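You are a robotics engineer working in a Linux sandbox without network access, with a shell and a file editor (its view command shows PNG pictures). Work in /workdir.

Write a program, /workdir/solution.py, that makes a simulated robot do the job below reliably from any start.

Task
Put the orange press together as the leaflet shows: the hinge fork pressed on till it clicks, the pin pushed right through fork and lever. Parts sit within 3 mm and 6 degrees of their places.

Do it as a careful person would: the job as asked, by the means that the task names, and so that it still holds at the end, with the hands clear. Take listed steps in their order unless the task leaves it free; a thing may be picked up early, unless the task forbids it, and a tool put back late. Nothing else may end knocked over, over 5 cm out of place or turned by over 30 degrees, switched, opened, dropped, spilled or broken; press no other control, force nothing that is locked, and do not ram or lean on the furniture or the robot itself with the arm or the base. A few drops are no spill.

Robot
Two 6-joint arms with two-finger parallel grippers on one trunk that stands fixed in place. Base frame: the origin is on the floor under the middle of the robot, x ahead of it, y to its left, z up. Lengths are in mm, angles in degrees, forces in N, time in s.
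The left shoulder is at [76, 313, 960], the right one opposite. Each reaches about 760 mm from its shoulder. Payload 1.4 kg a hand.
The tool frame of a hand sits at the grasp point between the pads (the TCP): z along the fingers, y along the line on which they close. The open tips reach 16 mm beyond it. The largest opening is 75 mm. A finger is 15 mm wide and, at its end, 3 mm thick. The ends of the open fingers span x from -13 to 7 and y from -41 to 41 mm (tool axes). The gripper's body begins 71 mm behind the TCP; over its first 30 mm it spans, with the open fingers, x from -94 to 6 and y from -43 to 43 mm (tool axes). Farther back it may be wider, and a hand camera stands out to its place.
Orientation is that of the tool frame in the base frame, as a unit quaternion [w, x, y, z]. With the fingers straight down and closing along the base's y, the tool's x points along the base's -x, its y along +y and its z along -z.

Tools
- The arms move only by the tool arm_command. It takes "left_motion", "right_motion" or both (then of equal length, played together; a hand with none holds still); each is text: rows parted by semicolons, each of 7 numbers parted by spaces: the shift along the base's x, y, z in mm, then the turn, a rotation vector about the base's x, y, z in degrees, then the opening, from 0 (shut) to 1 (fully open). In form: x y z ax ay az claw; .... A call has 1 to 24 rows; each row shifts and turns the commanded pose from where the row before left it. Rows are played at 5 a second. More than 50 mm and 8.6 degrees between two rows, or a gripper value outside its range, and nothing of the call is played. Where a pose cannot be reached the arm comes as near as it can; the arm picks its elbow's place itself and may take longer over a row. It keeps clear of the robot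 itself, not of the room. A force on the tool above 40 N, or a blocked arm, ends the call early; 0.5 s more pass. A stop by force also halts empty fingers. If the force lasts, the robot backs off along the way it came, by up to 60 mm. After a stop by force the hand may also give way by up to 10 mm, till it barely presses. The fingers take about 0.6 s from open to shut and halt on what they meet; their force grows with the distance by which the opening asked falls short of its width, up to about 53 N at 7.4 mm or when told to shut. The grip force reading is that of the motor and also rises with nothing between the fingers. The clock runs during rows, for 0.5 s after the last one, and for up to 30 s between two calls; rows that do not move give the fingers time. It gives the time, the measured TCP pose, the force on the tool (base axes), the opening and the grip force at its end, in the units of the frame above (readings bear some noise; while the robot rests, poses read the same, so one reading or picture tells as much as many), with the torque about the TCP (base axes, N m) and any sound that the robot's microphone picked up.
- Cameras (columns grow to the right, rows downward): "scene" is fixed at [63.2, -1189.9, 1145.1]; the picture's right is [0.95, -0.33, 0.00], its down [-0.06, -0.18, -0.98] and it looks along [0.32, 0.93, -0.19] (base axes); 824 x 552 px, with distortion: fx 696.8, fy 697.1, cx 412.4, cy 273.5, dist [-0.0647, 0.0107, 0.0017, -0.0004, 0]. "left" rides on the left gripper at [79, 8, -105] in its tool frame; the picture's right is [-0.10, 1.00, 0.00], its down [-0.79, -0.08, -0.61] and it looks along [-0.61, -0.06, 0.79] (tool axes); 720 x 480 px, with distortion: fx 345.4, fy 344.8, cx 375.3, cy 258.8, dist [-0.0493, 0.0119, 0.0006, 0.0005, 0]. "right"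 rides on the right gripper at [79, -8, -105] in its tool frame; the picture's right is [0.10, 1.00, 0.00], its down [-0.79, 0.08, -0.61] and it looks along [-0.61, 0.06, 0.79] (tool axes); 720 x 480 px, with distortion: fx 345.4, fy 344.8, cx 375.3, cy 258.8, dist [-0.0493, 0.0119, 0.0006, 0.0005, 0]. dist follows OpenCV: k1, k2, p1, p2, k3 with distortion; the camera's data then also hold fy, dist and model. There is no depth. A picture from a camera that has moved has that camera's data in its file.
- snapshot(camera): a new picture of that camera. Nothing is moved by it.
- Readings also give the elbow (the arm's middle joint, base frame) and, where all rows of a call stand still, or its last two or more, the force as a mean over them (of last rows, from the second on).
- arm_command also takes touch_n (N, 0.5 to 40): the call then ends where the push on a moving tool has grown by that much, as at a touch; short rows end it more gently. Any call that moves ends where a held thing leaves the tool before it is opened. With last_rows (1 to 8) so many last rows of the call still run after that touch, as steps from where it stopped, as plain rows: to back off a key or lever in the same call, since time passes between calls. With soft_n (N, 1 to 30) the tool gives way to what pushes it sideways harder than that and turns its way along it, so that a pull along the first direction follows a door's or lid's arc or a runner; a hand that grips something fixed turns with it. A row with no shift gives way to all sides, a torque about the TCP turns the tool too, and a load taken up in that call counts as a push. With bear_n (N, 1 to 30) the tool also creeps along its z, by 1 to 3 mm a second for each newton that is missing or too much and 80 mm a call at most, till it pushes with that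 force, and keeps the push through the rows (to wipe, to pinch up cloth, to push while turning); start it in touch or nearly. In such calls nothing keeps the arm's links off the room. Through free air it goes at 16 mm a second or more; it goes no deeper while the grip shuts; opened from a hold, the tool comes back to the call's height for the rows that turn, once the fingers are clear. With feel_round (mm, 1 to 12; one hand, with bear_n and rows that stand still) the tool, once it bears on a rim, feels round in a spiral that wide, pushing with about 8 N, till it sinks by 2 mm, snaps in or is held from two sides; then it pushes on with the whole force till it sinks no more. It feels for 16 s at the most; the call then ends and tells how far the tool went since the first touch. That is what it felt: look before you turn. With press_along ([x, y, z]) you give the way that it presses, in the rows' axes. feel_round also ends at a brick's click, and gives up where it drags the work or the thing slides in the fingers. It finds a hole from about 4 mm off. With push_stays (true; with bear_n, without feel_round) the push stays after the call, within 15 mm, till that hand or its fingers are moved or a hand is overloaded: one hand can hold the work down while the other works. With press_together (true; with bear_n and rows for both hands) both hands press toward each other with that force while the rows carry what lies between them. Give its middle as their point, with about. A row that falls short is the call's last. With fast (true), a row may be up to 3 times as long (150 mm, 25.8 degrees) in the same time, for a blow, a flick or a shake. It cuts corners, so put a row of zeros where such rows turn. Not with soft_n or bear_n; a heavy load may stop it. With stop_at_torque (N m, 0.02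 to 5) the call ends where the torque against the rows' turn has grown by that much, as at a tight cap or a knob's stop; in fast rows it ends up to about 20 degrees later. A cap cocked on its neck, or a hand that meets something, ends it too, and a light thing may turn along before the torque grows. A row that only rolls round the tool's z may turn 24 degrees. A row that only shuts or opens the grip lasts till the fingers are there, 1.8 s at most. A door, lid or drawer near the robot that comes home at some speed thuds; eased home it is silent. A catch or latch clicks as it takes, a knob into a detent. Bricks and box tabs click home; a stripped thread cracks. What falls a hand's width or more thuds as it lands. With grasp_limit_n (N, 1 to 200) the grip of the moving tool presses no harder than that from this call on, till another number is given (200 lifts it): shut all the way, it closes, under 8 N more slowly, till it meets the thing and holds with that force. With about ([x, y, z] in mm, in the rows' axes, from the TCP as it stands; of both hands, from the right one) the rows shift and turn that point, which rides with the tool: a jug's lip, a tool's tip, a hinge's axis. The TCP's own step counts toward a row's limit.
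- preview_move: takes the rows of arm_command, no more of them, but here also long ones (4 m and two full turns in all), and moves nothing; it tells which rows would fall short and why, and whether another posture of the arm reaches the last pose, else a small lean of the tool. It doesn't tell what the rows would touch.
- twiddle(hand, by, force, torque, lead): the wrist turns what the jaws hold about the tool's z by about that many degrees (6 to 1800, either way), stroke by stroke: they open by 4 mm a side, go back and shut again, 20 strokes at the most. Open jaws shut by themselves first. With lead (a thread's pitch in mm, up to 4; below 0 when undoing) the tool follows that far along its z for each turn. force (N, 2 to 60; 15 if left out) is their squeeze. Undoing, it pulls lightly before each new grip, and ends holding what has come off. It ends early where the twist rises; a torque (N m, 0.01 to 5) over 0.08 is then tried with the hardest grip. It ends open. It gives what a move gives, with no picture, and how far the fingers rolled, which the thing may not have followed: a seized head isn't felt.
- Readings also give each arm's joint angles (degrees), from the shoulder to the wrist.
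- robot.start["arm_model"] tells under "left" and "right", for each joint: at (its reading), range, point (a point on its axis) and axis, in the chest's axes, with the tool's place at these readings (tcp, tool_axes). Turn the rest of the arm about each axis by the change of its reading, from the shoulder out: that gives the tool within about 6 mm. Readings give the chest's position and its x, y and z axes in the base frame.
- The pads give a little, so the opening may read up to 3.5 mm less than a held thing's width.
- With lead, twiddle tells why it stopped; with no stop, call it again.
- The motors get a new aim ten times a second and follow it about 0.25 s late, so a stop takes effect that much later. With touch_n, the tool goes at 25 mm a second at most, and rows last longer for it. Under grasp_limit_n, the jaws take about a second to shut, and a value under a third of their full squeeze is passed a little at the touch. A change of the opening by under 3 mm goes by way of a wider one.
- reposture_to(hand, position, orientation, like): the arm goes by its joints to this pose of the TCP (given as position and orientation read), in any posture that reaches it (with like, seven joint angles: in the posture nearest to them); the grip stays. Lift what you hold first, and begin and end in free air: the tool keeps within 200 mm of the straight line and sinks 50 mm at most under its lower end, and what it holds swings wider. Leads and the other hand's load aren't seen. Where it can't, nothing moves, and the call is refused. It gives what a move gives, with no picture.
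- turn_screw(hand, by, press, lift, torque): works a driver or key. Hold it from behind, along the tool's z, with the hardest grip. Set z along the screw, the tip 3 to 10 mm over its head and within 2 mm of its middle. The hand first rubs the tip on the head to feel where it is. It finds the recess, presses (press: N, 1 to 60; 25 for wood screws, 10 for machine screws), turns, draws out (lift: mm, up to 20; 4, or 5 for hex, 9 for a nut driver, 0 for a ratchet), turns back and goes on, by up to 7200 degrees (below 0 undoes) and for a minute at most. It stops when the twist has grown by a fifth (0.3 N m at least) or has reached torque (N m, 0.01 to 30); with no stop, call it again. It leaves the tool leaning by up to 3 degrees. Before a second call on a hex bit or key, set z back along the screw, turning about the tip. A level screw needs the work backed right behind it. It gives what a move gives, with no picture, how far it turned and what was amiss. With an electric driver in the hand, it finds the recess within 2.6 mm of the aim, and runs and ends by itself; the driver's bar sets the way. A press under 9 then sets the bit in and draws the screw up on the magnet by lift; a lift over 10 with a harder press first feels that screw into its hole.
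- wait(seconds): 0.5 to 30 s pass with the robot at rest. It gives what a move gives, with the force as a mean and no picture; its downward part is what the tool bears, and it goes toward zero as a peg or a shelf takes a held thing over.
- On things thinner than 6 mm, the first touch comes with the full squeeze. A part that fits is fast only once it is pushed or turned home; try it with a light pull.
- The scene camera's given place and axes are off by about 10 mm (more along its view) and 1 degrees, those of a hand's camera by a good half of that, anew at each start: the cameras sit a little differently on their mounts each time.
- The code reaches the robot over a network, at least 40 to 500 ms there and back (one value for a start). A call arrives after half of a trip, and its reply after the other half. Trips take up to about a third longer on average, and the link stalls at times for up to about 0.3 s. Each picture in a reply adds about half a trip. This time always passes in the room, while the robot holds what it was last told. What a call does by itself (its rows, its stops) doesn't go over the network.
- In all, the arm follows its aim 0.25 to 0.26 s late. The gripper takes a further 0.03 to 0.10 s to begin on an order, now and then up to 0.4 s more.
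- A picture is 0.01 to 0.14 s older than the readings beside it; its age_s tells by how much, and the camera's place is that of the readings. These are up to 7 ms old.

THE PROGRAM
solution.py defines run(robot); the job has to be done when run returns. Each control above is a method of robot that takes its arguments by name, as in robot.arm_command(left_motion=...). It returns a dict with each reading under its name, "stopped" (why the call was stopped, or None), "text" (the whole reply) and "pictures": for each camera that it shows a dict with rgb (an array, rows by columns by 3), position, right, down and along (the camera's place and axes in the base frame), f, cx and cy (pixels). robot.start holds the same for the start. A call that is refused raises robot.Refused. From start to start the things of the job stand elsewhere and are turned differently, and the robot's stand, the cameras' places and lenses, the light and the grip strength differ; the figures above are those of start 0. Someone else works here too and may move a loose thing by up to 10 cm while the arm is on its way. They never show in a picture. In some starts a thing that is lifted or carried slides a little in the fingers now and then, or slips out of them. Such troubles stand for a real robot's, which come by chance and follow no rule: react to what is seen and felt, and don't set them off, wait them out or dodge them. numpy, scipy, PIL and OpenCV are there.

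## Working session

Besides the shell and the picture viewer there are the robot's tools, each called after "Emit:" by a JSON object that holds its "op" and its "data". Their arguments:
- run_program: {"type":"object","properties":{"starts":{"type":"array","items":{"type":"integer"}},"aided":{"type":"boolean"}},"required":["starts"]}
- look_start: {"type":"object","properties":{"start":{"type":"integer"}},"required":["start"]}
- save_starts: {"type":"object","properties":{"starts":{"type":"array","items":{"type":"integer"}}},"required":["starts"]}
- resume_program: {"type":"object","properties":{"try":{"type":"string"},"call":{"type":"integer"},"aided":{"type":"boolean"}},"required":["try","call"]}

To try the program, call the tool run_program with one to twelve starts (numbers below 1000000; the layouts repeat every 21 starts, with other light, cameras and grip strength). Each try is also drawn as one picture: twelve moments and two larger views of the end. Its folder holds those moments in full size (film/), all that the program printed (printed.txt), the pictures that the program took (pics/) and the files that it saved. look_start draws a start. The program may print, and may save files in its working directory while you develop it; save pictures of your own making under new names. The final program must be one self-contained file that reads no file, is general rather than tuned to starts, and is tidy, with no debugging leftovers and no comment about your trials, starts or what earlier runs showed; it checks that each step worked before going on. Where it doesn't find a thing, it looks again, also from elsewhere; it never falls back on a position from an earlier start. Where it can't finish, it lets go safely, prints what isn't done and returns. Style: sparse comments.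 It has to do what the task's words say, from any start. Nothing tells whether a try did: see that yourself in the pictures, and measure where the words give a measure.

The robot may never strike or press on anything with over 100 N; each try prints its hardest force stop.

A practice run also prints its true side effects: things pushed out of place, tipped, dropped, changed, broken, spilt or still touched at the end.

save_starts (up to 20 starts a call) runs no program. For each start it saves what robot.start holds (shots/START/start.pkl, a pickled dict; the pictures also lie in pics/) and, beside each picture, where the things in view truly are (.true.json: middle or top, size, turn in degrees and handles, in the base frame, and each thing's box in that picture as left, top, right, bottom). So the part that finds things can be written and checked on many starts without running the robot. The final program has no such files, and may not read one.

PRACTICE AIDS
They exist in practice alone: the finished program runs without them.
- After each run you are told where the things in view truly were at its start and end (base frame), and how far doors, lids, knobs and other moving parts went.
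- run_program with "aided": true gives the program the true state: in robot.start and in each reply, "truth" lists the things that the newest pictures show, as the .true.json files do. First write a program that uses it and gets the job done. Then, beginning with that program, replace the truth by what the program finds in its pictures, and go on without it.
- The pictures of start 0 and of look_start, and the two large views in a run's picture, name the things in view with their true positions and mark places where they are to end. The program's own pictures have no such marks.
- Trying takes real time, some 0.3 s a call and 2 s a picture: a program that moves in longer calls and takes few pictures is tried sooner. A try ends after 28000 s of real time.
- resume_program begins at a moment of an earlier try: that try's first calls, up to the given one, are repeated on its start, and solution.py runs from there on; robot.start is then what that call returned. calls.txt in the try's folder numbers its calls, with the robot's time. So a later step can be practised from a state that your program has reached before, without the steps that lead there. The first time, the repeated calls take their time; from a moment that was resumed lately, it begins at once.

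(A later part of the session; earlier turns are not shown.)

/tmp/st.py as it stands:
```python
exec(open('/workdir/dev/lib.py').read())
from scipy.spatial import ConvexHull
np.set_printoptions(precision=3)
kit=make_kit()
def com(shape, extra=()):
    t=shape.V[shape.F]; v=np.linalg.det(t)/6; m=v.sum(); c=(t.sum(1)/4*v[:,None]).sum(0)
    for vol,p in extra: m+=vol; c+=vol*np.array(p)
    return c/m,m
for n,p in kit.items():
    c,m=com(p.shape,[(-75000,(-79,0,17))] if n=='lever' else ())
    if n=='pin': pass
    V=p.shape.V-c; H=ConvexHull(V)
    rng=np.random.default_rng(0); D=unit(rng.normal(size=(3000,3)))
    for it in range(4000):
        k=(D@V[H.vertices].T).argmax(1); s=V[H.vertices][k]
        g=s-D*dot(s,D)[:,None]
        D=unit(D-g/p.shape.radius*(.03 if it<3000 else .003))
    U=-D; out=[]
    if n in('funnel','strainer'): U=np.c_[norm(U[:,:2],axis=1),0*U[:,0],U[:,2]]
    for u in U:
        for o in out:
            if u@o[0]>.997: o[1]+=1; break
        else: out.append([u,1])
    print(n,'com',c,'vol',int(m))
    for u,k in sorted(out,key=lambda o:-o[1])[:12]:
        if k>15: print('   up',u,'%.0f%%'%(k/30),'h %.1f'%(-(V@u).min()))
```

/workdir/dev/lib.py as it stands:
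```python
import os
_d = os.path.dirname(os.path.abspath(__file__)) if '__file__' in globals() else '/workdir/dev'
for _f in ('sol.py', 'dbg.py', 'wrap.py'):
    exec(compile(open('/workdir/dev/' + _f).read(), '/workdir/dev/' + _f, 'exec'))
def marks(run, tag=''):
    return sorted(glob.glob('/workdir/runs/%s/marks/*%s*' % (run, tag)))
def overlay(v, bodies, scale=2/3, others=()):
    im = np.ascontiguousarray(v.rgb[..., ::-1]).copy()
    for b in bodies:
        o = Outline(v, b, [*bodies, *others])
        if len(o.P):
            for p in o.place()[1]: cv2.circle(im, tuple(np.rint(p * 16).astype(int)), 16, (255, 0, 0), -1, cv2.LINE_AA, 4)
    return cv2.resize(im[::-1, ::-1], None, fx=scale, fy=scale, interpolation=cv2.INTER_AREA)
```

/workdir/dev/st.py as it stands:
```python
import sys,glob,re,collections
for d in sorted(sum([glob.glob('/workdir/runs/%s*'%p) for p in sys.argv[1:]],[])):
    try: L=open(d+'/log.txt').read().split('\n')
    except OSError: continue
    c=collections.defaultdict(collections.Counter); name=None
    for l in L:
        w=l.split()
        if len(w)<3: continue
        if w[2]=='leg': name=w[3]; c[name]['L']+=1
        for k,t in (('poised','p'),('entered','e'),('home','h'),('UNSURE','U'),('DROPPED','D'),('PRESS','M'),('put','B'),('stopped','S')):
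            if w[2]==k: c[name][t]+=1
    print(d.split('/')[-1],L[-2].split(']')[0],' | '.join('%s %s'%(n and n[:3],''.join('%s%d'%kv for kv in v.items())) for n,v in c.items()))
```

Emit:
{"op": "run_program", "data": {"starts": [91,92,93,94,95,96,97,99,100,101,102,103]}}

```text
start 91: the program ran to its end; ended at 861 s after 535 calls; force stops 0; side effects: none; picture: runs/037_start91/film.png
truly, at the start (base frame, mm): column sleeve middle [357.0, -220.0, 777.0], turned 67.0 degrees; ring bracket middle [485.0, -284.0, 757.0], turned 26.0 degrees; juice funnel middle [614.0, 317.0, 771.0], turned 163.0 degrees; cone strainer middle [459.0, 308.0, 765.0], turned 71.0 degrees; press lever middle [477.0, 166.0, 774.0], turned -172.0 degrees; hinge pin middle [395.0, -107.0, 749.0], turned -173.0 degrees; hinge fork middle [359.0, -322.0, 768.0], turned -41.0 degrees; orange press base middle [565.0, 2.0, 812.0], turned -90.0 degrees; banana leaf tamale middle [240.0, 766.0, 760.0], turned 2.0 degrees; corn husk tamale middle [310.0, 766.0, 760.0], turned 1.0 degrees; banana leaf tamale middle [378.0, 766.0, 760.0], turned 2.0 degrees; corn husk tamale middle [450.0, 766.0, 760.0], turned -1.0 degrees; clay griddle middle [440.0, -480.0, 755.0], turned -70.0 degrees; tamale tray middle [345.0, 830.0, 746.0], turned 0.0 degrees
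truly, at the end (base frame, mm): column sleeve middle [566.0, -61.0, 793.0], turned 1.0 degrees; ring bracket middle [565.0, -4.0, 846.0], turned -90.0 degrees; juice funnel middle [565.0, 20.0, 835.0], turned -172.0 degrees; cone strainer middle [565.0, 20.0, 866.0], turned 64.0 degrees; press lever middle [565.0, 31.0, 895.0], turned -90.0 degrees; hinge pin middle [557.0, -60.0, 907.0], turned -89.0 degrees; hinge fork middle [565.0, -63.0, 894.0], turned -90.0 degrees; clay griddle middle [440.0, -480.0, 755.0], turned -70.0 degrees; brazier base middle [491.0, -685.0, 799.0], turned -90.0 degrees; corn husk tamale middle [310.0, 766.0, 760.0], turned 1.0 degrees; pot frame middle [625.0, -460.0, 750.0], turned -90.0 degrees; banana leaf tamale middle [240.0, 766.0, 760.0], turned 2.0 degrees; banana leaf tamale middle [378.0, 766.0, 760.0], turned 2.0 degrees; corn husk tamale middle [450.0, 766.0, 760.0], turned -1.0 degrees
done
cpu 71 missing []

start 92: the program ran to its end; ended at 701 s after 448 calls; force stops 0; side effects: none; picture: runs/037_start92/film.png
truly, at the start (base frame, mm): column sleeve middle [584.0, -155.0, 777.0], turned -58.0 degrees; ring bracket middle [452.0, -254.0, 757.0], turned 77.0 degrees; juice funnel middle [577.0, 365.0, 771.0], turned 52.0 degrees; cone strainer middle [364.0, 299.0, 765.0], turned -98.0 degrees; press lever middle [450.0, 193.0, 774.0], turned 1.0 degrees; hinge pin middle [354.0, -131.0, 749.0], turned 158.0 degrees; hinge fork middle [320.0, -313.0, 768.0], turned 105.0 degrees; orange press base middle [515.0, 2.0, 812.0], turned -90.0 degrees; corn husk tamale middle [260.0, 766.0, 760.0], turned 1.0 degrees; banana leaf tamale middle [190.0, 766.0, 760.0], turned 2.0 degrees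; banana leaf tamale middle [328.0, 766.0, 760.0], turned 2.0 degrees; corn husk tamale middle [399.0, 766.0, 760.0], turned -1.0 degrees; orange press leaflet middle [735.0, -73.0, 873.0], turned -87.0 degrees; tamale tray middle [295.0, 830.0, 746.0], turned 0.0 degrees; clay griddle middle [390.0, -480.0, 755.0], turned -70.0 degrees
truly, at the end (base frame, mm): column sleeve middle [515.0, -60.0, 793.0], turned -90.0 degrees; ring bracket middle [515.0, -4.0, 846.0], turned -90.0 degrees; juice funnel middle [514.0, 20.0, 835.0], turned 78.0 degrees; cone strainer middle [513.0, 21.0, 866.0], turned -91.0 degrees; press lever middle [515.0, 31.0, 895.0], turned -89.0 degrees; hinge pin middle [507.0, -60.0, 907.0], turned -89.0 degrees; hinge fork middle [515.0, -63.0, 894.0], turned -89.0 degrees; clay griddle middle [390.0, -480.0, 755.0], turned -70.0 degrees; pot frame middle [575.0, -460.0, 750.0], turned -90.0 degrees; brazier base middle [441.0, -685.0, 799.0], turned -90.0 degrees; banana leaf tamale middle [328.0, 766.0, 760.0], turned 2.0 degrees; corn husk tamale middle [260.0, 766.0, 760.0], turned 1.0 degrees; corn husk tamale middle [399.0, 766.0, 760.0], turned -1.0 degrees
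done
cpu 54 missing []

start 93: the program ran to its end; ended at 730 s after 488 calls; force stops 0; side effects: none; picture: runs/037_start93/film.png
truly, at the start (base frame, mm): column sleeve middle [505.0, 84.0, 777.0], turned -102.0 degrees; ring bracket middle [589.0, -276.0, 757.0], turned 5.0 degrees; juice funnel middle [696.0, 290.0, 771.0], turned -166.0 degrees; cone strainer middle [479.0, 327.0, 765.0], turned -73.0 degrees; press lever middle [498.0, 198.0, 774.0], turned 171.0 degrees; hinge pin middle [491.0, -84.0, 749.0], turned 169.0 degrees; hinge fork middle [454.0, -233.0, 768.0], turned 94.0 degrees; clay griddle middle [490.0, -480.0, 755.0], turned -70.0 degrees; banana leaf tamale middle [290.0, 766.0, 760.0], turned 2.0 degrees; corn husk tamale middle [360.0, 766.0, 760.0], turned 1.0 degrees; banana leaf tamale middle [428.0, 766.0, 760.0], turned 2.0 degrees; brazier base middle [541.0, -685.0, 799.0], turned -90.0 degrees; corn husk tamale middle [500.0, 766.0, 760.0], turned -1.0 degrees; tamale tray middle [395.0, 830.0, 746.0], turned 0.0 degrees
truly, at the end (base frame, mm): column sleeve middle [615.0, -60.0, 793.0], turned -90.0 degrees; ring bracket middle [615.0, -4.0, 846.0], turned -90.0 degrees; juice funnel middle [615.0, 21.0, 835.0], turned -176.0 degrees; cone strainer middle [615.0, 21.0, 866.0], turned -71.0 degrees; press lever middle [615.0, 32.0, 895.0], turned -90.0 degrees; hinge pin middle [606.0, -60.0, 907.0], turned -89.0 degrees; hinge fork middle [615.0, -63.0, 894.0], turned -90.0 degrees; clay griddle middle [490.0, -480.0, 755.0], turned -70.0 degrees; corn husk tamale middle [360.0, 766.0, 760.0], turned 1.0 degrees; brazier base middle [541.0, -685.0, 799.0], turned -90.0 degrees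; banana leaf tamale middle [428.0, 766.0, 760.0], turned 2.0 degrees; pot frame middle [675.0, -460.0, 750.0], turned -90.0 degrees; corn husk tamale middle [500.0, 766.0, 760.0], turned -1.0 degrees
done
cpu 54 missing []

start 94: the program ran to its end; ended at 792 s after 434 calls; force stops 0; side effects: none; picture: runs/037_start94/film.png
truly, at the start (base frame, mm): column sleeve middle [326.0, -303.0, 777.0], turned 94.0 degrees; ring bracket middle [473.0, -195.0, 757.0], turned 106.0 degrees; juice funnel middle [546.0, 271.0, 771.0], turned -6.0 degrees; cone strainer middle [355.0, 359.0, 765.0], turned -18.0 degrees; press lever middle [468.0, 160.0, 774.0], turned -177.0 degrees; hinge pin middle [335.0, -11.0, 749.0], turned -16.0 degrees; hinge fork middle [319.0, -205.0, 768.0], turned 37.0 degrees; orange press base middle [515.0, 2.0, 812.0], turned -90.0 degrees; corn husk tamale middle [260.0, 766.0, 760.0], turned 1.0 degrees; banana leaf tamale middle [328.0, 766.0, 760.0], turned 2.0 degrees; corn husk tamale middle [400.0, 766.0, 760.0], turned -1.0 degrees; clay griddle middle [390.0, -480.0, 755.0], turned -70.0 degrees; tamale tray middle [295.0, 830.0, 746.0], turned 0.0 degrees
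truly, at the end (base frame, mm): column sleeve middle [515.0, -61.0, 793.0], turned 180.0 degrees; ring bracket middle [515.0, -4.0, 846.0], turned -90.0 degrees; juice funnel middle [514.0, 21.0, 835.0], turned 58.0 degrees; cone strainer middle [514.0, 21.0, 866.0], turned -31.0 degrees; press lever middle [516.0, 32.0, 895.0], turned -90.0 degrees; hinge pin middle [506.0, -60.0, 907.0], turned -90.0 degrees; hinge fork middle [515.0, -63.0, 894.0], turned -90.0 degrees; clay griddle middle [390.0, -480.0, 755.0], turned -70.0 degrees; brazier base middle [441.0, -685.0, 799.0], turned -90.0 degrees; pot frame middle [575.0, -460.0, 750.0], turned -90.0 degrees; banana leaf tamale middle [328.0, 766.0, 760.0], turned 2.0 degrees; corn husk tamale middle [260.0, 766.0, 760.0], turned 1.0 degrees; corn husk tamale middle [400.0, 766.0, 760.0], turned -1.0 degrees
done
cpu 57 missing []

start 95: the program ran to its end; ended at 757 s after 452 calls; force stops 0; side effects: none; picture: runs/037_start95/film.png
truly, at the start (base frame, mm): column sleeve middle [502.0, -140.0, 777.0], turned -65.0 degrees; ring bracket middle [654.0, -225.0, 757.0], turned -141.0 degrees; juice funnel middle [617.0, 313.0, 771.0], turned -93.0 degrees; cone strainer middle [472.0, -5.0, 765.0], turned 12.0 degrees; press lever middle [507.0, 187.0, 774.0], turned -166.0 degrees; hinge pin middle [433.0, -123.0, 749.0], turned -98.0 degrees; hinge fork middle [515.0, -284.0, 768.0], turned 70.0 degrees; clay griddle middle [490.0, -480.0, 755.0], turned -70.0 degrees; orange press base middle [615.0, 2.0, 812.0], turned -90.0 degrees; brazier base middle [541.0, -685.0, 799.0], turned -90.0 degrees
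truly, at the end (base frame, mm): column sleeve middle [615.0, -60.0, 793.0], turned -91.0 degrees; ring bracket middle [615.0, -4.0, 846.0], turned -90.0 degrees; juice funnel middle [614.0, 20.0, 835.0], turned -119.0 degrees; cone strainer middle [613.0, 21.0, 866.0], turned -21.0 degrees; press lever middle [616.0, 32.0, 895.0], turned -90.0 degrees; hinge pin middle [607.0, -60.0, 907.0], turned -91.0 degrees; hinge fork middle [615.0, -63.0, 894.0], turned -91.0 degrees; clay griddle middle [490.0, -480.0, 755.0], turned -70.0 degrees; brazier base middle [541.0, -685.0, 799.0], turned -90.0 degrees; pot frame middle [675.0, -460.0, 750.0], turned -90.0 degrees
done
cpu 54 missing []

start 96: the program ran to its end; ended at 664 s after 444 calls; force stops 0; side effects: none; picture: runs/037_start96/film.png
truly, at the start (base frame, mm): column sleeve middle [398.0, -265.0, 777.0], turned 67.0 degrees; ring bracket middle [575.0, -198.0, 757.0], turned 177.0 degrees; juice funnel middle [566.0, 333.0, 771.0], turned 163.0 degrees; cone strainer middle [418.0, 324.0, 765.0], turned 35.0 degrees; press lever middle [449.0, 204.0, 774.0], turned -175.0 degrees; hinge pin middle [388.0, -13.0, 749.0], turned -1.0 degrees; hinge fork middle [455.0, -174.0, 768.0], turned -29.0 degrees; clay griddle middle [440.0, -430.0, 755.0], turned -70.0 degrees; brazier base middle [491.0, -635.0, 799.0], turned -90.0 degrees; orange press base middle [565.0, 52.0, 812.0], turned -90.0 degrees; pot frame middle [625.0, -410.0, 750.0], turned -90.0 degrees
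truly, at the end (base frame, mm): column sleeve middle [565.0, -10.0, 793.0], turned 0.0 degrees; ring bracket middle [565.0, 46.0, 846.0], turned -90.0 degrees; juice funnel middle [564.0, 70.0, 835.0], turned -120.0 degrees; cone strainer middle [562.0, 71.0, 866.0], turned 8.0 degrees; press lever middle [564.0, 82.0, 895.0], turned -89.0 degrees; hinge pin middle [557.0, -10.0, 907.0], turned -88.0 degrees; hinge fork middle [565.0, -13.0, 894.0], turned -90.0 degrees; clay griddle middle [440.0, -430.0, 755.0], turned -70.0 degrees; brazier base middle [491.0, -635.0, 799.0], turned -90.0 degrees; pot frame middle [625.0, -410.0, 750.0], turned -90.0 degrees
done
cpu 63 missing []

start 97: the program ran to its end; ended at 833 s after 414 calls; force stops 0; side effects: none; picture: runs/037_start97/film.png
truly, at the start (base frame, mm): column sleeve middle [445.0, 104.0, 777.0], turned -100.0 degrees; ring bracket middle [705.0, -159.0, 757.0], turned -1.0 degrees; juice funnel middle [592.0, 332.0, 771.0], turned 76.0 degrees; cone strainer middle [448.0, 359.0, 765.0], turned -9.0 degrees; press lever middle [507.0, 208.0, 774.0], turned -177.0 degrees; hinge pin middle [433.0, -110.0, 749.0], turned -39.0 degrees; hinge fork middle [491.0, -205.0, 768.0], turned 88.0 degrees; clay griddle middle [440.0, -430.0, 755.0], turned -70.0 degrees; brazier base middle [491.0, -635.0, 799.0], turned -90.0 degrees; orange press base middle [565.0, 52.0, 812.0], turned -90.0 degrees; pot frame middle [625.0, -410.0, 750.0], turned -90.0 degrees
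truly, at the end (base frame, mm): column sleeve middle [565.0, -11.0, 793.0], turned -90.0 degrees; ring bracket middle [565.0, 46.0, 846.0], turned -90.0 degrees; juice funnel middle [564.0, 70.0, 835.0], turned 107.0 degrees; cone strainer middle [564.0, 69.0, 866.0], turned -23.0 degrees; press lever middle [565.0, 81.0, 894.0], turned -90.0 degrees; hinge pin middle [556.0, -10.0, 907.0], turned -89.0 degrees; hinge fork middle [565.0, -13.0, 894.0], turned -89.0 degrees; clay griddle middle [440.0, -430.0, 755.0], turned -70.0 degrees; brazier base middle [491.0, -635.0, 799.0], turned -90.0 degrees; pot frame middle [625.0, -410.0, 750.0], turned -90.0 degrees
done
cpu 54 missing []

start 99: the program ran to its end; ended at 702 s after 445 calls; force stops 0; side effects: none; picture: runs/037_start99/film.png
truly, at the start (base frame, mm): column sleeve middle [417.0, -333.0, 777.0], turned 85.0 degrees; ring bracket middle [513.0, -212.0, 757.0], turned 169.0 degrees; juice funnel middle [725.0, 224.0, 771.0], turned 135.0 degrees; cone strainer middle [419.0, 323.0, 765.0], turned -122.0 degrees; press lever middle [392.0, 170.0, 774.0], turned -177.0 degrees; hinge pin middle [380.0, -19.0, 749.0], turned -166.0 degrees; hinge fork middle [342.0, -199.0, 768.0], turned 125.0 degrees; clay griddle middle [390.0, -480.0, 755.0], turned -70.0 degrees; orange press base middle [515.0, 2.0, 812.0], turned -90.0 degrees; brazier base middle [441.0, -685.0, 799.0], turned -90.0 degrees; pot frame middle [575.0, -460.0, 750.0], turned -90.0 degrees
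truly, at the end (base frame, mm): column sleeve middle [516.0, -60.0, 793.0], turned 90.0 degrees; ring bracket middle [515.0, -4.0, 846.0], turned -90.0 degrees; juice funnel middle [514.0, 19.0, 835.0], turned 170.0 degrees; cone strainer middle [513.0, 19.0, 866.0], turned -130.0 degrees; press lever middle [516.0, 31.0, 894.0], turned -90.0 degrees; hinge pin middle [506.0, -60.0, 907.0], turned -90.0 degrees; hinge fork middle [515.0, -63.0, 894.0], turned -90.0 degrees; clay griddle middle [390.0, -480.0, 755.0], turned -70.0 degrees; pot frame middle [575.0, -460.0, 750.0], turned -90.0 degrees; brazier base middle [441.0, -685.0, 799.0], turned -90.0 degrees
done
cpu 77 missing []

start 100: the program ran to its end; ended at 720 s after 377 calls; force stops 0; side effects: none; picture: runs/037_start100/film.png
truly, at the start (base frame, mm): column sleeve middle [367.0, -386.0, 777.0], turned -133.0 degrees; ring bracket middle [465.0, -328.0, 757.0], turned -84.0 degrees; juice funnel middle [532.0, 242.0, 771.0], turned -156.0 degrees; cone strainer middle [358.0, 255.0, 765.0], turned -107.0 degrees; press lever middle [403.0, 118.0, 774.0], turned -179.0 degrees; hinge pin middle [395.0, -85.0, 749.0], turned 47.0 degrees; hinge fork middle [359.0, -237.0, 768.0], turned 55.0 degrees; orange press base middle [515.0, -98.0, 812.0], turned -90.0 degrees; corn husk tamale middle [260.0, 666.0, 760.0], turned 1.0 degrees; banana leaf tamale middle [328.0, 666.0, 760.0], turned 2.0 degrees; corn husk tamale middle [400.0, 666.0, 760.0], turned -1.0 degrees; tamale tray middle [295.0, 730.0, 746.0], turned 0.0 degrees; orange press leaflet middle [721.0, -60.0, 873.0], turned -94.0 degrees; clay griddle middle [390.0, -580.0, 755.0], turned -70.0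 degrees; banana leaf tamale middle [263.0, 796.0, 760.0], turned -2.0 degrees; corn husk tamale middle [331.0, 796.0, 760.0], turned -1.0 degrees
truly, at the end (base frame, mm): column sleeve middle [515.0, -160.0, 793.0], turned -180.0 degrees; ring bracket middle [515.0, -104.0, 846.0], turned -90.0 degrees; juice funnel middle [514.0, -80.0, 835.0], turned -96.0 degrees; cone strainer middle [514.0, -78.0, 866.0], turned 162.0 degrees; press lever middle [515.0, -69.0, 894.0], turned -90.0 degrees; hinge pin middle [507.0, -160.0, 907.0], turned -90.0 degrees; hinge fork middle [515.0, -163.0, 894.0], turned -91.0 degrees; clay griddle middle [390.0, -580.0, 755.0], turned -70.0 degrees; pot frame middle [575.0, -560.0, 750.0], turned -90.0 degrees; brazier base middle [441.0, -785.0, 799.0], turned -90.0 degrees
done
cpu 51 missing []

start 101: the program ran to its end; ended at 978 s after 590 calls; force stops 0; side effects: none; picture: runs/037_start101/film.png
truly, at the start (base frame, mm): column sleeve middle [308.0, 155.0, 777.0], turned 171.0 degrees; ring bracket middle [474.0, -183.0, 757.0], turned -109.0 degrees; juice funnel middle [514.0, 344.0, 771.0], turned 8.0 degrees; cone strainer middle [281.0, 349.0, 765.0], turned 107.0 degrees; press lever middle [477.0, 215.0, 774.0], turned 177.0 degrees; hinge pin middle [303.0, 18.0, 749.0], turned 24.0 degrees; hinge fork middle [323.0, -265.0, 768.0], turned 32.0 degrees; orange press base middle [465.0, 52.0, 812.0], turned -90.0 degrees; clay griddle middle [340.0, -430.0, 755.0], turned -70.0 degrees; orange press leaflet middle [710.0, 56.0, 873.0], turned -90.0 degrees; pot frame middle [525.0, -410.0, 750.0], turned -90.0 degrees
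truly, at the end (base frame, mm): column sleeve middle [422.0, 2.0, 793.0], turned -172.0 degrees; ring bracket middle [414.0, 58.0, 846.0], turned -82.0 degrees; juice funnel middle [409.0, 82.0, 835.0], turned -29.0 degrees; cone strainer middle [409.0, 81.0, 866.0], turned -133.0 degrees; press lever middle [409.0, 93.0, 895.0], turned -82.0 degrees; hinge pin middle [414.0, 1.0, 907.0], turned -81.0 degrees; hinge fork middle [422.0, -1.0, 894.0], turned -81.0 degrees; clay griddle middle [340.0, -430.0, 755.0], turned -70.0 degrees; brazier base middle [391.0, -635.0, 799.0], turned -90.0 degrees; pot frame middle [525.0, -410.0, 750.0], turned -90.0 degrees; orange press base middle [413.0, 64.0, 812.0], turned -82.0 degrees
done
cpu 106 missing []

start 102: the program ran to its end; ended at 644 s after 387 calls; force stops 0; side effects: none; picture: runs/037_start102/film.png
truly, at the start (base frame, mm): column sleeve middle [459.0, -175.0, 777.0], turned -95.0 degrees; ring bracket middle [628.0, -349.0, 757.0], turned -170.0 degrees; juice funnel middle [643.0, 287.0, 771.0], turned 57.0 degrees; cone strainer middle [443.0, 258.0, 765.0], turned -46.0 degrees; press lever middle [469.0, 119.0, 774.0], turned 175.0 degrees; hinge pin middle [473.0, -79.0, 749.0], turned 172.0 degrees; hinge fork middle [440.0, -264.0, 768.0], turned 111.0 degrees; clay griddle middle [440.0, -530.0, 755.0], turned -70.0 degrees; banana leaf tamale middle [240.0, 716.0, 760.0], turned 2.0 degrees; corn husk tamale middle [310.0, 716.0, 760.0], turned 1.0 degrees; banana leaf tamale middle [378.0, 716.0, 760.0], turned 2.0 degrees; corn husk tamale middle [450.0, 716.0, 760.0], turned -1.0 degrees; brazier base middle [491.0, -735.0, 799.0], turned -90.0 degrees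; tamale tray middle [345.0, 780.0, 746.0], turned 0.0 degrees; pot frame middle [625.0, -510.0, 750.0], turned -90.0 degrees
truly, at the end (base frame, mm): column sleeve middle [565.0, -111.0, 793.0], turned 180.0 degrees; ring bracket middle [565.0, -54.0, 846.0], turned -90.0 degrees; juice funnel middle [565.0, -30.0, 835.0], turned 99.0 degrees; cone strainer middle [564.0, -30.0, 866.0], turned -94.0 degrees; press lever middle [565.0, -19.0, 895.0], turned -90.0 degrees; hinge pin middle [557.0, -110.0, 907.0], turned -89.0 degrees; hinge fork middle [565.0, -113.0, 894.0], turned -90.0 degrees; clay griddle middle [440.0, -530.0, 755.0], turned -70.0 degrees; corn husk tamale middle [310.0, 716.0, 760.0], turned 1.0 degrees; banana leaf tamale middle [378.0, 716.0, 760.0], turned 2.0 degrees; corn husk tamale middle [450.0, 716.0, 760.0], turned -1.0 degrees; pot frame middle [625.0, -510.0, 750.0], turned -90.0 degrees; brazier base middle [491.0, -735.0, 799.0], turned -90.0 degrees; tamale tray middle [345.0, 780.0, 746.0], turned 0.0 degrees
done
cpu 58 missing []

start 103: the program ran to its end; ended at 834 s after 569 calls; force stops 0; side effects: none; picture: runs/037_start103/film.png
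truly, at the start (base frame, mm): column sleeve middle [454.0, -193.0, 777.0], turned 122.0 degrees; ring bracket middle [562.0, -356.0, 757.0], turned 174.0 degrees; juice funnel middle [740.0, 111.0, 771.0], turned -123.0 degrees; cone strainer middle [459.0, 236.0, 765.0], turned 13.0 degrees; press lever middle [522.0, 75.0, 774.0], turned 164.0 degrees; hinge pin middle [371.0, -162.0, 749.0], turned 93.0 degrees; hinge fork middle [463.0, -261.0, 768.0], turned 69.0 degrees; corn husk tamale middle [310.0, 616.0, 760.0], turned 1.0 degrees; banana leaf tamale middle [240.0, 616.0, 760.0], turned 2.0 degrees; banana leaf tamale middle [378.0, 616.0, 760.0], turned 2.0 degrees; orange press base middle [565.0, -148.0, 812.0], turned -90.0 degrees; corn husk tamale middle [450.0, 616.0, 760.0], turned -1.0 degrees; tamale tray middle [345.0, 680.0, 746.0], turned 0.0 degrees; banana leaf tamale middle [313.0, 746.0, 760.0], turned -2.0 degrees; corn husk tamale middle [381.0, 746.0, 760.0], turned -1.0 degrees; banana leaf tamale middle [451.0, 746.0, 760.0], turned -2.0 degrees
truly, at the end (base frame, mm): column sleeve middle [565.0, -210.0, 793.0], turned 180.0 degrees; ring bracket middle [565.0, -154.0, 846.0], turned -90.0 degrees; juice funnel middle [564.0, -130.0, 835.0], turned -122.0 degrees; cone strainer middle [563.0, -128.0, 866.0], turned 43.0 degrees; press lever middle [564.0, -118.0, 894.0], turned -89.0 degrees; hinge pin middle [556.0, -210.0, 907.0], turned -90.0 degrees; hinge fork middle [565.0, -213.0, 894.0], turned -90.0 degrees; corn husk tamale middle [310.0, 616.0, 760.0], turned 1.0 degrees; banana leaf tamale middle [378.0, 616.0, 760.0], turned 2.0 degrees; banana leaf tamale middle [240.0, 616.0, 760.0], turned 2.0 degrees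; corn husk tamale middle [450.0, 616.0, 760.0], turned -1.0 degrees; clay griddle middle [440.0, -630.0, 755.0], turned -70.0 degrees; tamale tray middle [345.0, 680.0, 746.0], turned 0.0 degrees; banana leaf tamale middle [313.0, 746.0, 760.0], turned -2.0 degrees; corn husk tamale middle [381.0, 746.0, 760.0], turned -1.0 degrees; banana leaf tamale middle [451.0, 746.0, 760.0], turned -2.0 degrees
done
cpu 93 missing []
```

```bash
cd /workdir/dev; python st.py 037 | cut -c1-220; grep -H -E "SLID|UNSURE|PRESS|DROPPED" ../runs/037*/log.txt | cut -c9-150
```

```text
037_start100 [375 710s sle L1p1e1h1 | rin L1p2e1h1 | fun L1p1e1h1 | str L1p2e1h1 | for L1p2e1h1 | lev L1p1e1h1 | pin L2p1e1h1
037_start101 [588 969s sle L5p3e3U1B2S2h6M1 | rin L1p1e1h1 | fun L1p1e1h1 | str L1p2e1h1 | for L1p1e1h1 | lev L3p1e1h3 | pin L3p2e1h1
037_start102 [385 635s sle L1p1e1h5 | rin L1p1e1h2 | fun L1p1e1h1 | str L1p2e1h1 | for L1p4e1h1 | lev L1p1e1h1 | pin L2D1p1e1h1
037_start103 [566 822s sle L1p3e1h2 | rin L2p2e1h1 | fun L1p4e1h2 | str L1p2e1h1 | for L2p1e1h1 | lev L3D1p8e1h7 | pin L3D1p1e1h1
037_start91 [533 850s sle L1p1e1h1 | rin L2p1e1h1 | fun L1p1e1h1 | str L1p2e1h1 | for L1p1e1h1 | lev L1p7e2h1 | pin L4p4e1h8
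037_start92 [446 691s sle L1p2e1h1 | rin L1p3e1h2 | fun L1p4e1h1 | str L1p2e1h1 | for L1p2e1h1 | lev L1p1e1h3 | pin L1p1e1h1
037_start93 [486 719s sle L1p3e1h1 | rin L2p1e1h2 | fun L1p1e1h1 | str L1p2e1h1 | for L2p1e1h1 | lev L1p6e2h1 | pin L1p4e1h1
037_start94 [432 782s sle L1p2e1h3 | rin L1p4e1h1 | fun L1p4e1h1 | str L1p4e1h1 | for L1p3e1h1 | lev L1p1e1h3 | pin L1p1e1h1
037_start95 [450 747s sle L1p3e1h2 | rin L1p1e1h2 | fun L2p1e1h1 | str L1p2e1h1 | for L2p2e1h1 | lev L1p1e1h1 | pin L1p4e2h1
037_start96 [442 656s sle L1p1e1h2 | rin L3p1e1h2 | fun L1p1e1h1 | str L1p4e1h1 | for L1p2e1h1 | lev L2p2e1h4 | pin L1p1e1h3
037_start97 [412 823s sle L1p1e1h4 | rin L2p4e1h2 | fun L2p3e1h1 | str L1p1e1h1 | for L2p1e1h1 | lev L1p1e1h1 | pin L1p2e1h1
037_start99 [443 693s sle L1p4e1h1 | rin L3p3e1h2 | fun L1p1e1h1 | str L1p4e1h1 | for L1p2e1h1 | lev L1p1e1h3 | pin L1p4e1h7
037_start101/log.txt:[92 170s] UNSURE
037_start101/log.txt:[234 428s] PRESS MOVED? 0.877539064622347 [-41.   11.8   0.    0.    0.    8.9]
037_start101/log.txt:[322 558s] SLID 0.84 [-4.7 -0.  -1.6  0.9  2.   0.7]
037_start101/log.txt:[324 562s] SLID 0.82 [ 4.9 -0.   1.3  0.   3.9  0.5]
037_start102/log.txt:[304 509s] SLID 0.63 [-3.2  0.6 -7.4 -0.2  6.1  0.8]
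037_start102/log.txt:[342 575s] DROPPED pin [424.8 -76.1 796. ]
037_start103/log.txt:[131 232s] SLID 0.90 [ 1.1  0.   4.3 -0.3 -0.9 -0.2]
037_start103/log.txt:[345 530s] DROPPED lever [559.4  25.2 923. ]
037_start103/log.txt:[366 562s] SLID 0.47 [-2.   0.1 29.  -0.   7.8  0. ]
037_start103/log.txt:[392 594s] SLID 0.42 [16.3 -3.4 33.   1.9 14.4  0.4]
037_start103/log.txt:[403 604s] SLID 0.45 [17.1 -2.3 25.5  1.5 11.5 -0.3]
037_start103/log.txt:[414 614s] SLID 0.48 [20.9  1.5 19.4  0.2 10.7 -1.1]
037_start103/log.txt:[421 617s] SLID 0.73 [-2.5 -1.7 -3.1  3.8  0.3 -3.6]
037_start103/log.txt:[493 717s] DROPPED pin [ 363.7 -157.4  788.3]
037_start93/log.txt:[110 191s] SLID 0.91 [ 3.9 -3.  -1.8  1.3  0.   2.4]
037_start94/log.txt:[347 636s] SLID 0.79 [ 0.5  0.2 -4.7  0.5  1.8  0.2]
037_start95/log.txt:[122 227s] SLID 0.89 [ 8.2 -0.2  6.9 -0.3 -0.4 -0.6]
037_start95/log.txt:[341 571s] SLID 0.75 [-3.2  2.2  7.3 -1.1 -2.7  0.6]
037_start96/log.txt:[315 473s] SLID 0.82 [-0.2  1.4 -4.3 -1.   1.4  0.2]
037_start97/log.txt:[109 258s] SLID 0.79 [ 2.2 -0.4 -4.8  1.4  0.3 -0.2]
037_start97/log.txt:[111 263s] SLID 0.85 [ 2.9 -1.8 -2.4  1.8 -0.   2.3]
```

```bash
cd /workdir/dev; grep -v -E "measure|respot|feel " ../runs/037_start101/log.txt | cut -c1-210 | sed -n '/leg sleeve/,/leg ring/p' | head -120
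```

```text
[46 102s] leg sleeve right hops 1 cost 1.6 grasp [-2.6  0.  58.6] [0. 1. 0.] [ 0.5  0.  -0.9] 0.0 0.0 None
[49 115s] take miss [-22.9  -0.8 -46.4   0.6   0.4   0.2]
[55 121s] take miss [-0.3  1.1  1.5  0.1 -0.1  0.6]
[56 122s] gripped 26.0 59.9
[63 134s] skid [ 0.3 -0.6  0. ] [ 0.5 -1.   0. ]
[76 153s] poised 0.7 2.6 [-1.   0.7  0. ] 0.1
[77 155s] touch -4.7 [-0.8 -0.4  0. ] [-1.   0.5 -0.8]
[78 156s] rub 0 -13.0 [-0.6  0.7  0. ] [3.1 2.  0.5]
[80 156s] entered 0 -13.1 [-0.5  0.7  0. ] 0.1 [3.1 2.  0.5]
[81 159s] slid 97.8 [ 0.7 -0.2  0. ] [-0.1 -0.7  0.2]
[82 160s] slid 78.5 [1.6 0.8 0. ] [ 0.  -0.9  0.9]
[83 162s] slid 64.0 [ 0.8 -1.9  0. ] [0.8 2.2 2.9]
[84 163s] slid 63.6 [ 0.8 -2.   0. ] [0.3 2.3 9. ]
[92 170s] UNSURE
[93 173s] put back
[94 175s] stopped right out of reach , approached as far as the arm can: row 5 (row 5: the arm would meet the other arm; short by 11.0 mm and 4.0 degrees)
right joints
[95 176s] anchor True (6.1510903041133025, 1.7749973870786422)
[97 186s] move fell short right (78.17769059945454, 14.832316512444207)
[99 191s] move fell short right (87.65826638607403, 15.685520966469225)
[101 196s] move fell short right (52.00887214705099, 12.715910504624272)
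[103 202s] move fell short right (90.03656737815604, 13.44058245615564)
[105 208s] move fell short right (86.34650579639437, 12.61875540069725)
[108 217s] move fell short right (61.1221976564766, 11.996977383388245)
[115 231s] on press sleeve 0.02 [ 0.2 -0.1  0.1  0.1 -0.   0. ]
[115 231s] on press sleeve 0.07 [  1.7  -0.6 112.9   0.6  -1.6   1.8]
[115 231s] on press sleeve 0.08 [-0.2  0.1 44.2 -0.1  0.2 -0.2]
[115 231s] on press sleeve 0.04 [ 0.9  0.1 41.   0.3  0.7 -0.1]
[115 231s] on press sleeve 0.00 [-34.4 125.1  86.   12.9 -44.2  14.8]
[115 231s] on press sleeve 0.02 [-7.9  2.6  4.5 -0.4  2.5 -6. ]
[115 231s] on press sleeve 0.02 [-23.5 118.7  90.9  18.3 -40.9  12.1]
[115 231s] on press sleeve 0.16 [-14.9  -6.4  25.    5.6  38.6  16.6]
[115 231s] on press sleeve 0.08 [ 17.  -20.2   7.6  17.1   5.7  15.1]
[115 231s] on press sleeve 0.08 [16.7 -6.4 16.5  0.3 -7.6  2.1]
[115 231s] on press sleeve 0.07 [-3.9 -5.2 18.1  5.1 14.6  3. ]
[115 231s] on press sleeve 0.02 [-3.7 -9.3  7.2 18.8 -0.2  3.7]
[115 231s] on press sleeve 0.09 [-18.8  -0.7  31.7 -13.   34.8  -3.6]
[115 231s] on press sleeve 0.02 [ 12.7   6.5  17.1  -1.8 -20.    2.4]
[117 236s] seek sleeve 0.34 (array([390.6,  93. , 753.4]), array([ 1.,  0., -0.]))
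[119 242s] seek sleeve 0.60 (array([371.6, 116.7, 794.2]), array([-0.,  0.,  1.]))
[119 242s] seat? sleeve 1.2 [118.8  87.4   0. ] 14.6
[119 242s] leg sleeve right hops 1 cost 1.6 grasp [-0.  -2.6 58.6] [-1.  0.  0.] [ 0.   0.5 -0.9] 0.0 0.0 None
[123 258s] take miss [-26.3   2.3 -49.7   0.3   0.5   0.3]
[127 262s] take miss [-0.8  0.8 -0.3  0.1  0.5 -0. ]
[128 263s] gripped 26.3 59.7
[132 272s] move fell short right (53.674815905023884, 10.21184244450888)
[134 277s] move fell short right (46.89611881778722, 9.65257058128117)
[135 278s] put back
[137 284s] anchor True (3.9517397476471534, 0.6183190502849841)
[138 287s] move fell short right (33.21097781251782, 6.997647748808581)
[144 299s] seek sleeve 0.95 (array([ 390.6, -139.7,  753.3]), array([1., 0., 0.]))
[144 299s] seat? sleeve -2.8 [-101.3   79.3    0. ] 89.9
[144 299s] leg sleeve right hops 1 cost 4.7 grasp [ 6.   0.  55.7] [0. 1. 0.] [-0.8  0.  -0.6] 0.0 0.0 None
[147 308s]   search 0.91 [-65.1  25.1  -0.1  -0.4  -0.2   0.8]
[148 309s] seat? sleeve -2.8 [-73.9 143.5   0. ] 89.5
[148 309s] leg sleeve right hops 1 cost 3.9 grasp [ 5.6 -0.  17.6] [ 0.  1. -0.] [-0.9  0.   0.5] 0.0 0.0 None
[150 314s] take miss [ 28.6   1.3 -42.1   0.    0.1   0.5]
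[154 318s] take miss [ 0.1  0.9 -0.4  0.4 -0.4  0. ]
[155 320s] gripped 25.6 59.5
[163 334s] skid [ 0.4 -0.6  0. ] [ 0.6 -0.9  0. ]
[171 345s] poised 0.3 4.0 [-0.7  0.9  0. ] 0.3
[172 347s] touch -6.9 [-1.5 -0.2  0. ] [ 0.8 -0.1  0.2]
[173 349s] rub 0 -24.8 [-8.9 10.   0. ] [-0.1 -0.5  0.2]
[175 349s] entered 0 -24.9 [-8.9 10.9  0. ] 3.5 [-0.1 -0.5  0.2]
[176 351s] slid 80.6 [-0.6  0.2  0. ] [-0.3  0.1 -0.4]
[177 353s] slid 62.4 [ 1.4 -3.2  0. ] [ 0.6 -0.5  1. ]
[178 355s] slid 52.9 [  9.2 -10.5   0. ] [0.3 1.  1.7]
[179 356s] slid 37.4 [ 8.6 -5.1  0. ] [0.7 0.5 0.5]
[180 358s] slid 30.5 [ 8.8 -5.3  0. ] [-4.  -2.2  6.6]
[181 359s] slid 30.9 [ 8.2 -6.7  0. ] [-6.6 -4.4  9.5]
[189 366s] home 0 1.0 19.9 [7.2 6.7 0. ] 2.3 [-0.9  1.2  0.6] 
[190 368s] slid 19.7 [ 7.2 -0.8  0. ] [-11.9  -5.4  10.5]
[198 377s] home 1 1.5 8.5 [ 6.8 12.1  0. ] 3.0 [-4.9  0.4  4.3] 
[199 380s] slid 11.0 [8.2 3.9 0. ] [-10.4  -2.4   6.7]
[207 388s] home 2 2.0 6.1 [ 5.4 11.   0. ] 1.2 [-9.6 -3.   9.3] 
[208 392s] slid 8.0 [7.3 6.6 0. ] [-10.2  -3.3   7.5]
[217 402s] home 3 2.5 -0.2 [ 6.1 15.5  0. ] 1.9 [-10.1  -2.5   9.9] 
[225 411s] home 4 3.0 0.3 [ 5.2 10.6  0. ] 2.0 [-12.5  -2.5  13.7] 
[230 418s] seat? sleeve 2.9 [ 7.7 13.3  0. ] 1.8
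[234 428s] PRESS MOVED? 0.877539064622347 [-41.   11.8   0.    0.    0.    8.9]
[234 428s] on press sleeve 0.08 [ 0.7 -0.5 -0.3  0.1  0.1 -0.4]
[234 428s] on press sleeve 0.14 [ 0.9  0.2 32.1  0.  -1.3 -1.1]
[234 428s] on press sleeve 0.12 [ 0.7 -0.  25.   1.8 -0.4 -0.8]
[234 428s] on press sleeve 0.12 [ 0.8 -0.4 24.4  2.1 -1.3 -0.2]
[234 428s] on press sleeve 0.78 [27.1 -3.4  1.8  0.2 -0.1 -9.3]
[234 428s] seat? sleeve 1.8 [ -8.5 -25.9   0. ] 9.3
[234 428s] leg sleeve right hops 1 cost 5.2 grasp [-0.  -1.5 70.9] [-1.  0.  0.] [ 0.   0.3 -0.9] 0.0 0.0 None
[237 442s] take miss [-17.    1.8 -54.2   0.1  -0.5   1.8]
[242 446s] take miss [-0.3 -0.  -1.4  0.  -0.6  0.1]
[243 448s] gripped 26.2 60.1
[250 459s] skid [ 0.3 -0.5  0. ] [ 0.4 -0.8  0. ]
[256 466s] poised 0.4 3.0 [-0.7  1.   0. ] 0.3
[257 468s] touch -6.1 [-0.5  0.1  0. ] [3.1 3.  0.4]
[258 470s] rub 0 -12.8 [-0.9  0.3  0. ] [-0.3 -0.3 -0.4]
[260 470s] entered 0 -12.8 [-0.5  0.5  0. ] 0.6 [-0.3 -0.3 -0.4]
[261 472s] slid 91.1 [ 0.1 -0.1  0. ] [ 0.6  1.4 -0.9]
[262 474s] slid 71.2 [ 1.2 -0.5  0. ] [1.9 0.5 1.5]
[263 476s] slid 52.5 [ 0.9 -0.6  0. ] [-0.5  0.5  0.6]
[264 477s] slid 34.0 [ 1.4 -0.7  0. ] [-0.8  0.2  0. ]
[265 479s] slid 13.3 [ 1.5 -0.5  0. ] [-0.1  0.9  0.1]
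[266 480s] slid 2.6 [ 1.5 -0.4  0. ] [-0.1  0.1  1. ]
[269 481s] home 0 0.0 0.7 [0.  0.1 0. ] 0.5 [-4.  -2.7  2. ] 
[274 487s] seat? sleeve 0.5 [0.1 0.3 0. ] 0.2
[274 487s] seat? sleeve 0.5 [0.1 0.3 0. ] 0.2
[274 487s] seat? ring -88.8 [-241.3    8.6    0. ] 27.7
[274 487s] leg ring right hops 1 cost 1.7 grasp [ 1.6  0.  22.8] [-0. -1. -0.] [-0.5  0.  -0.9] 0.0 0.0 None
```

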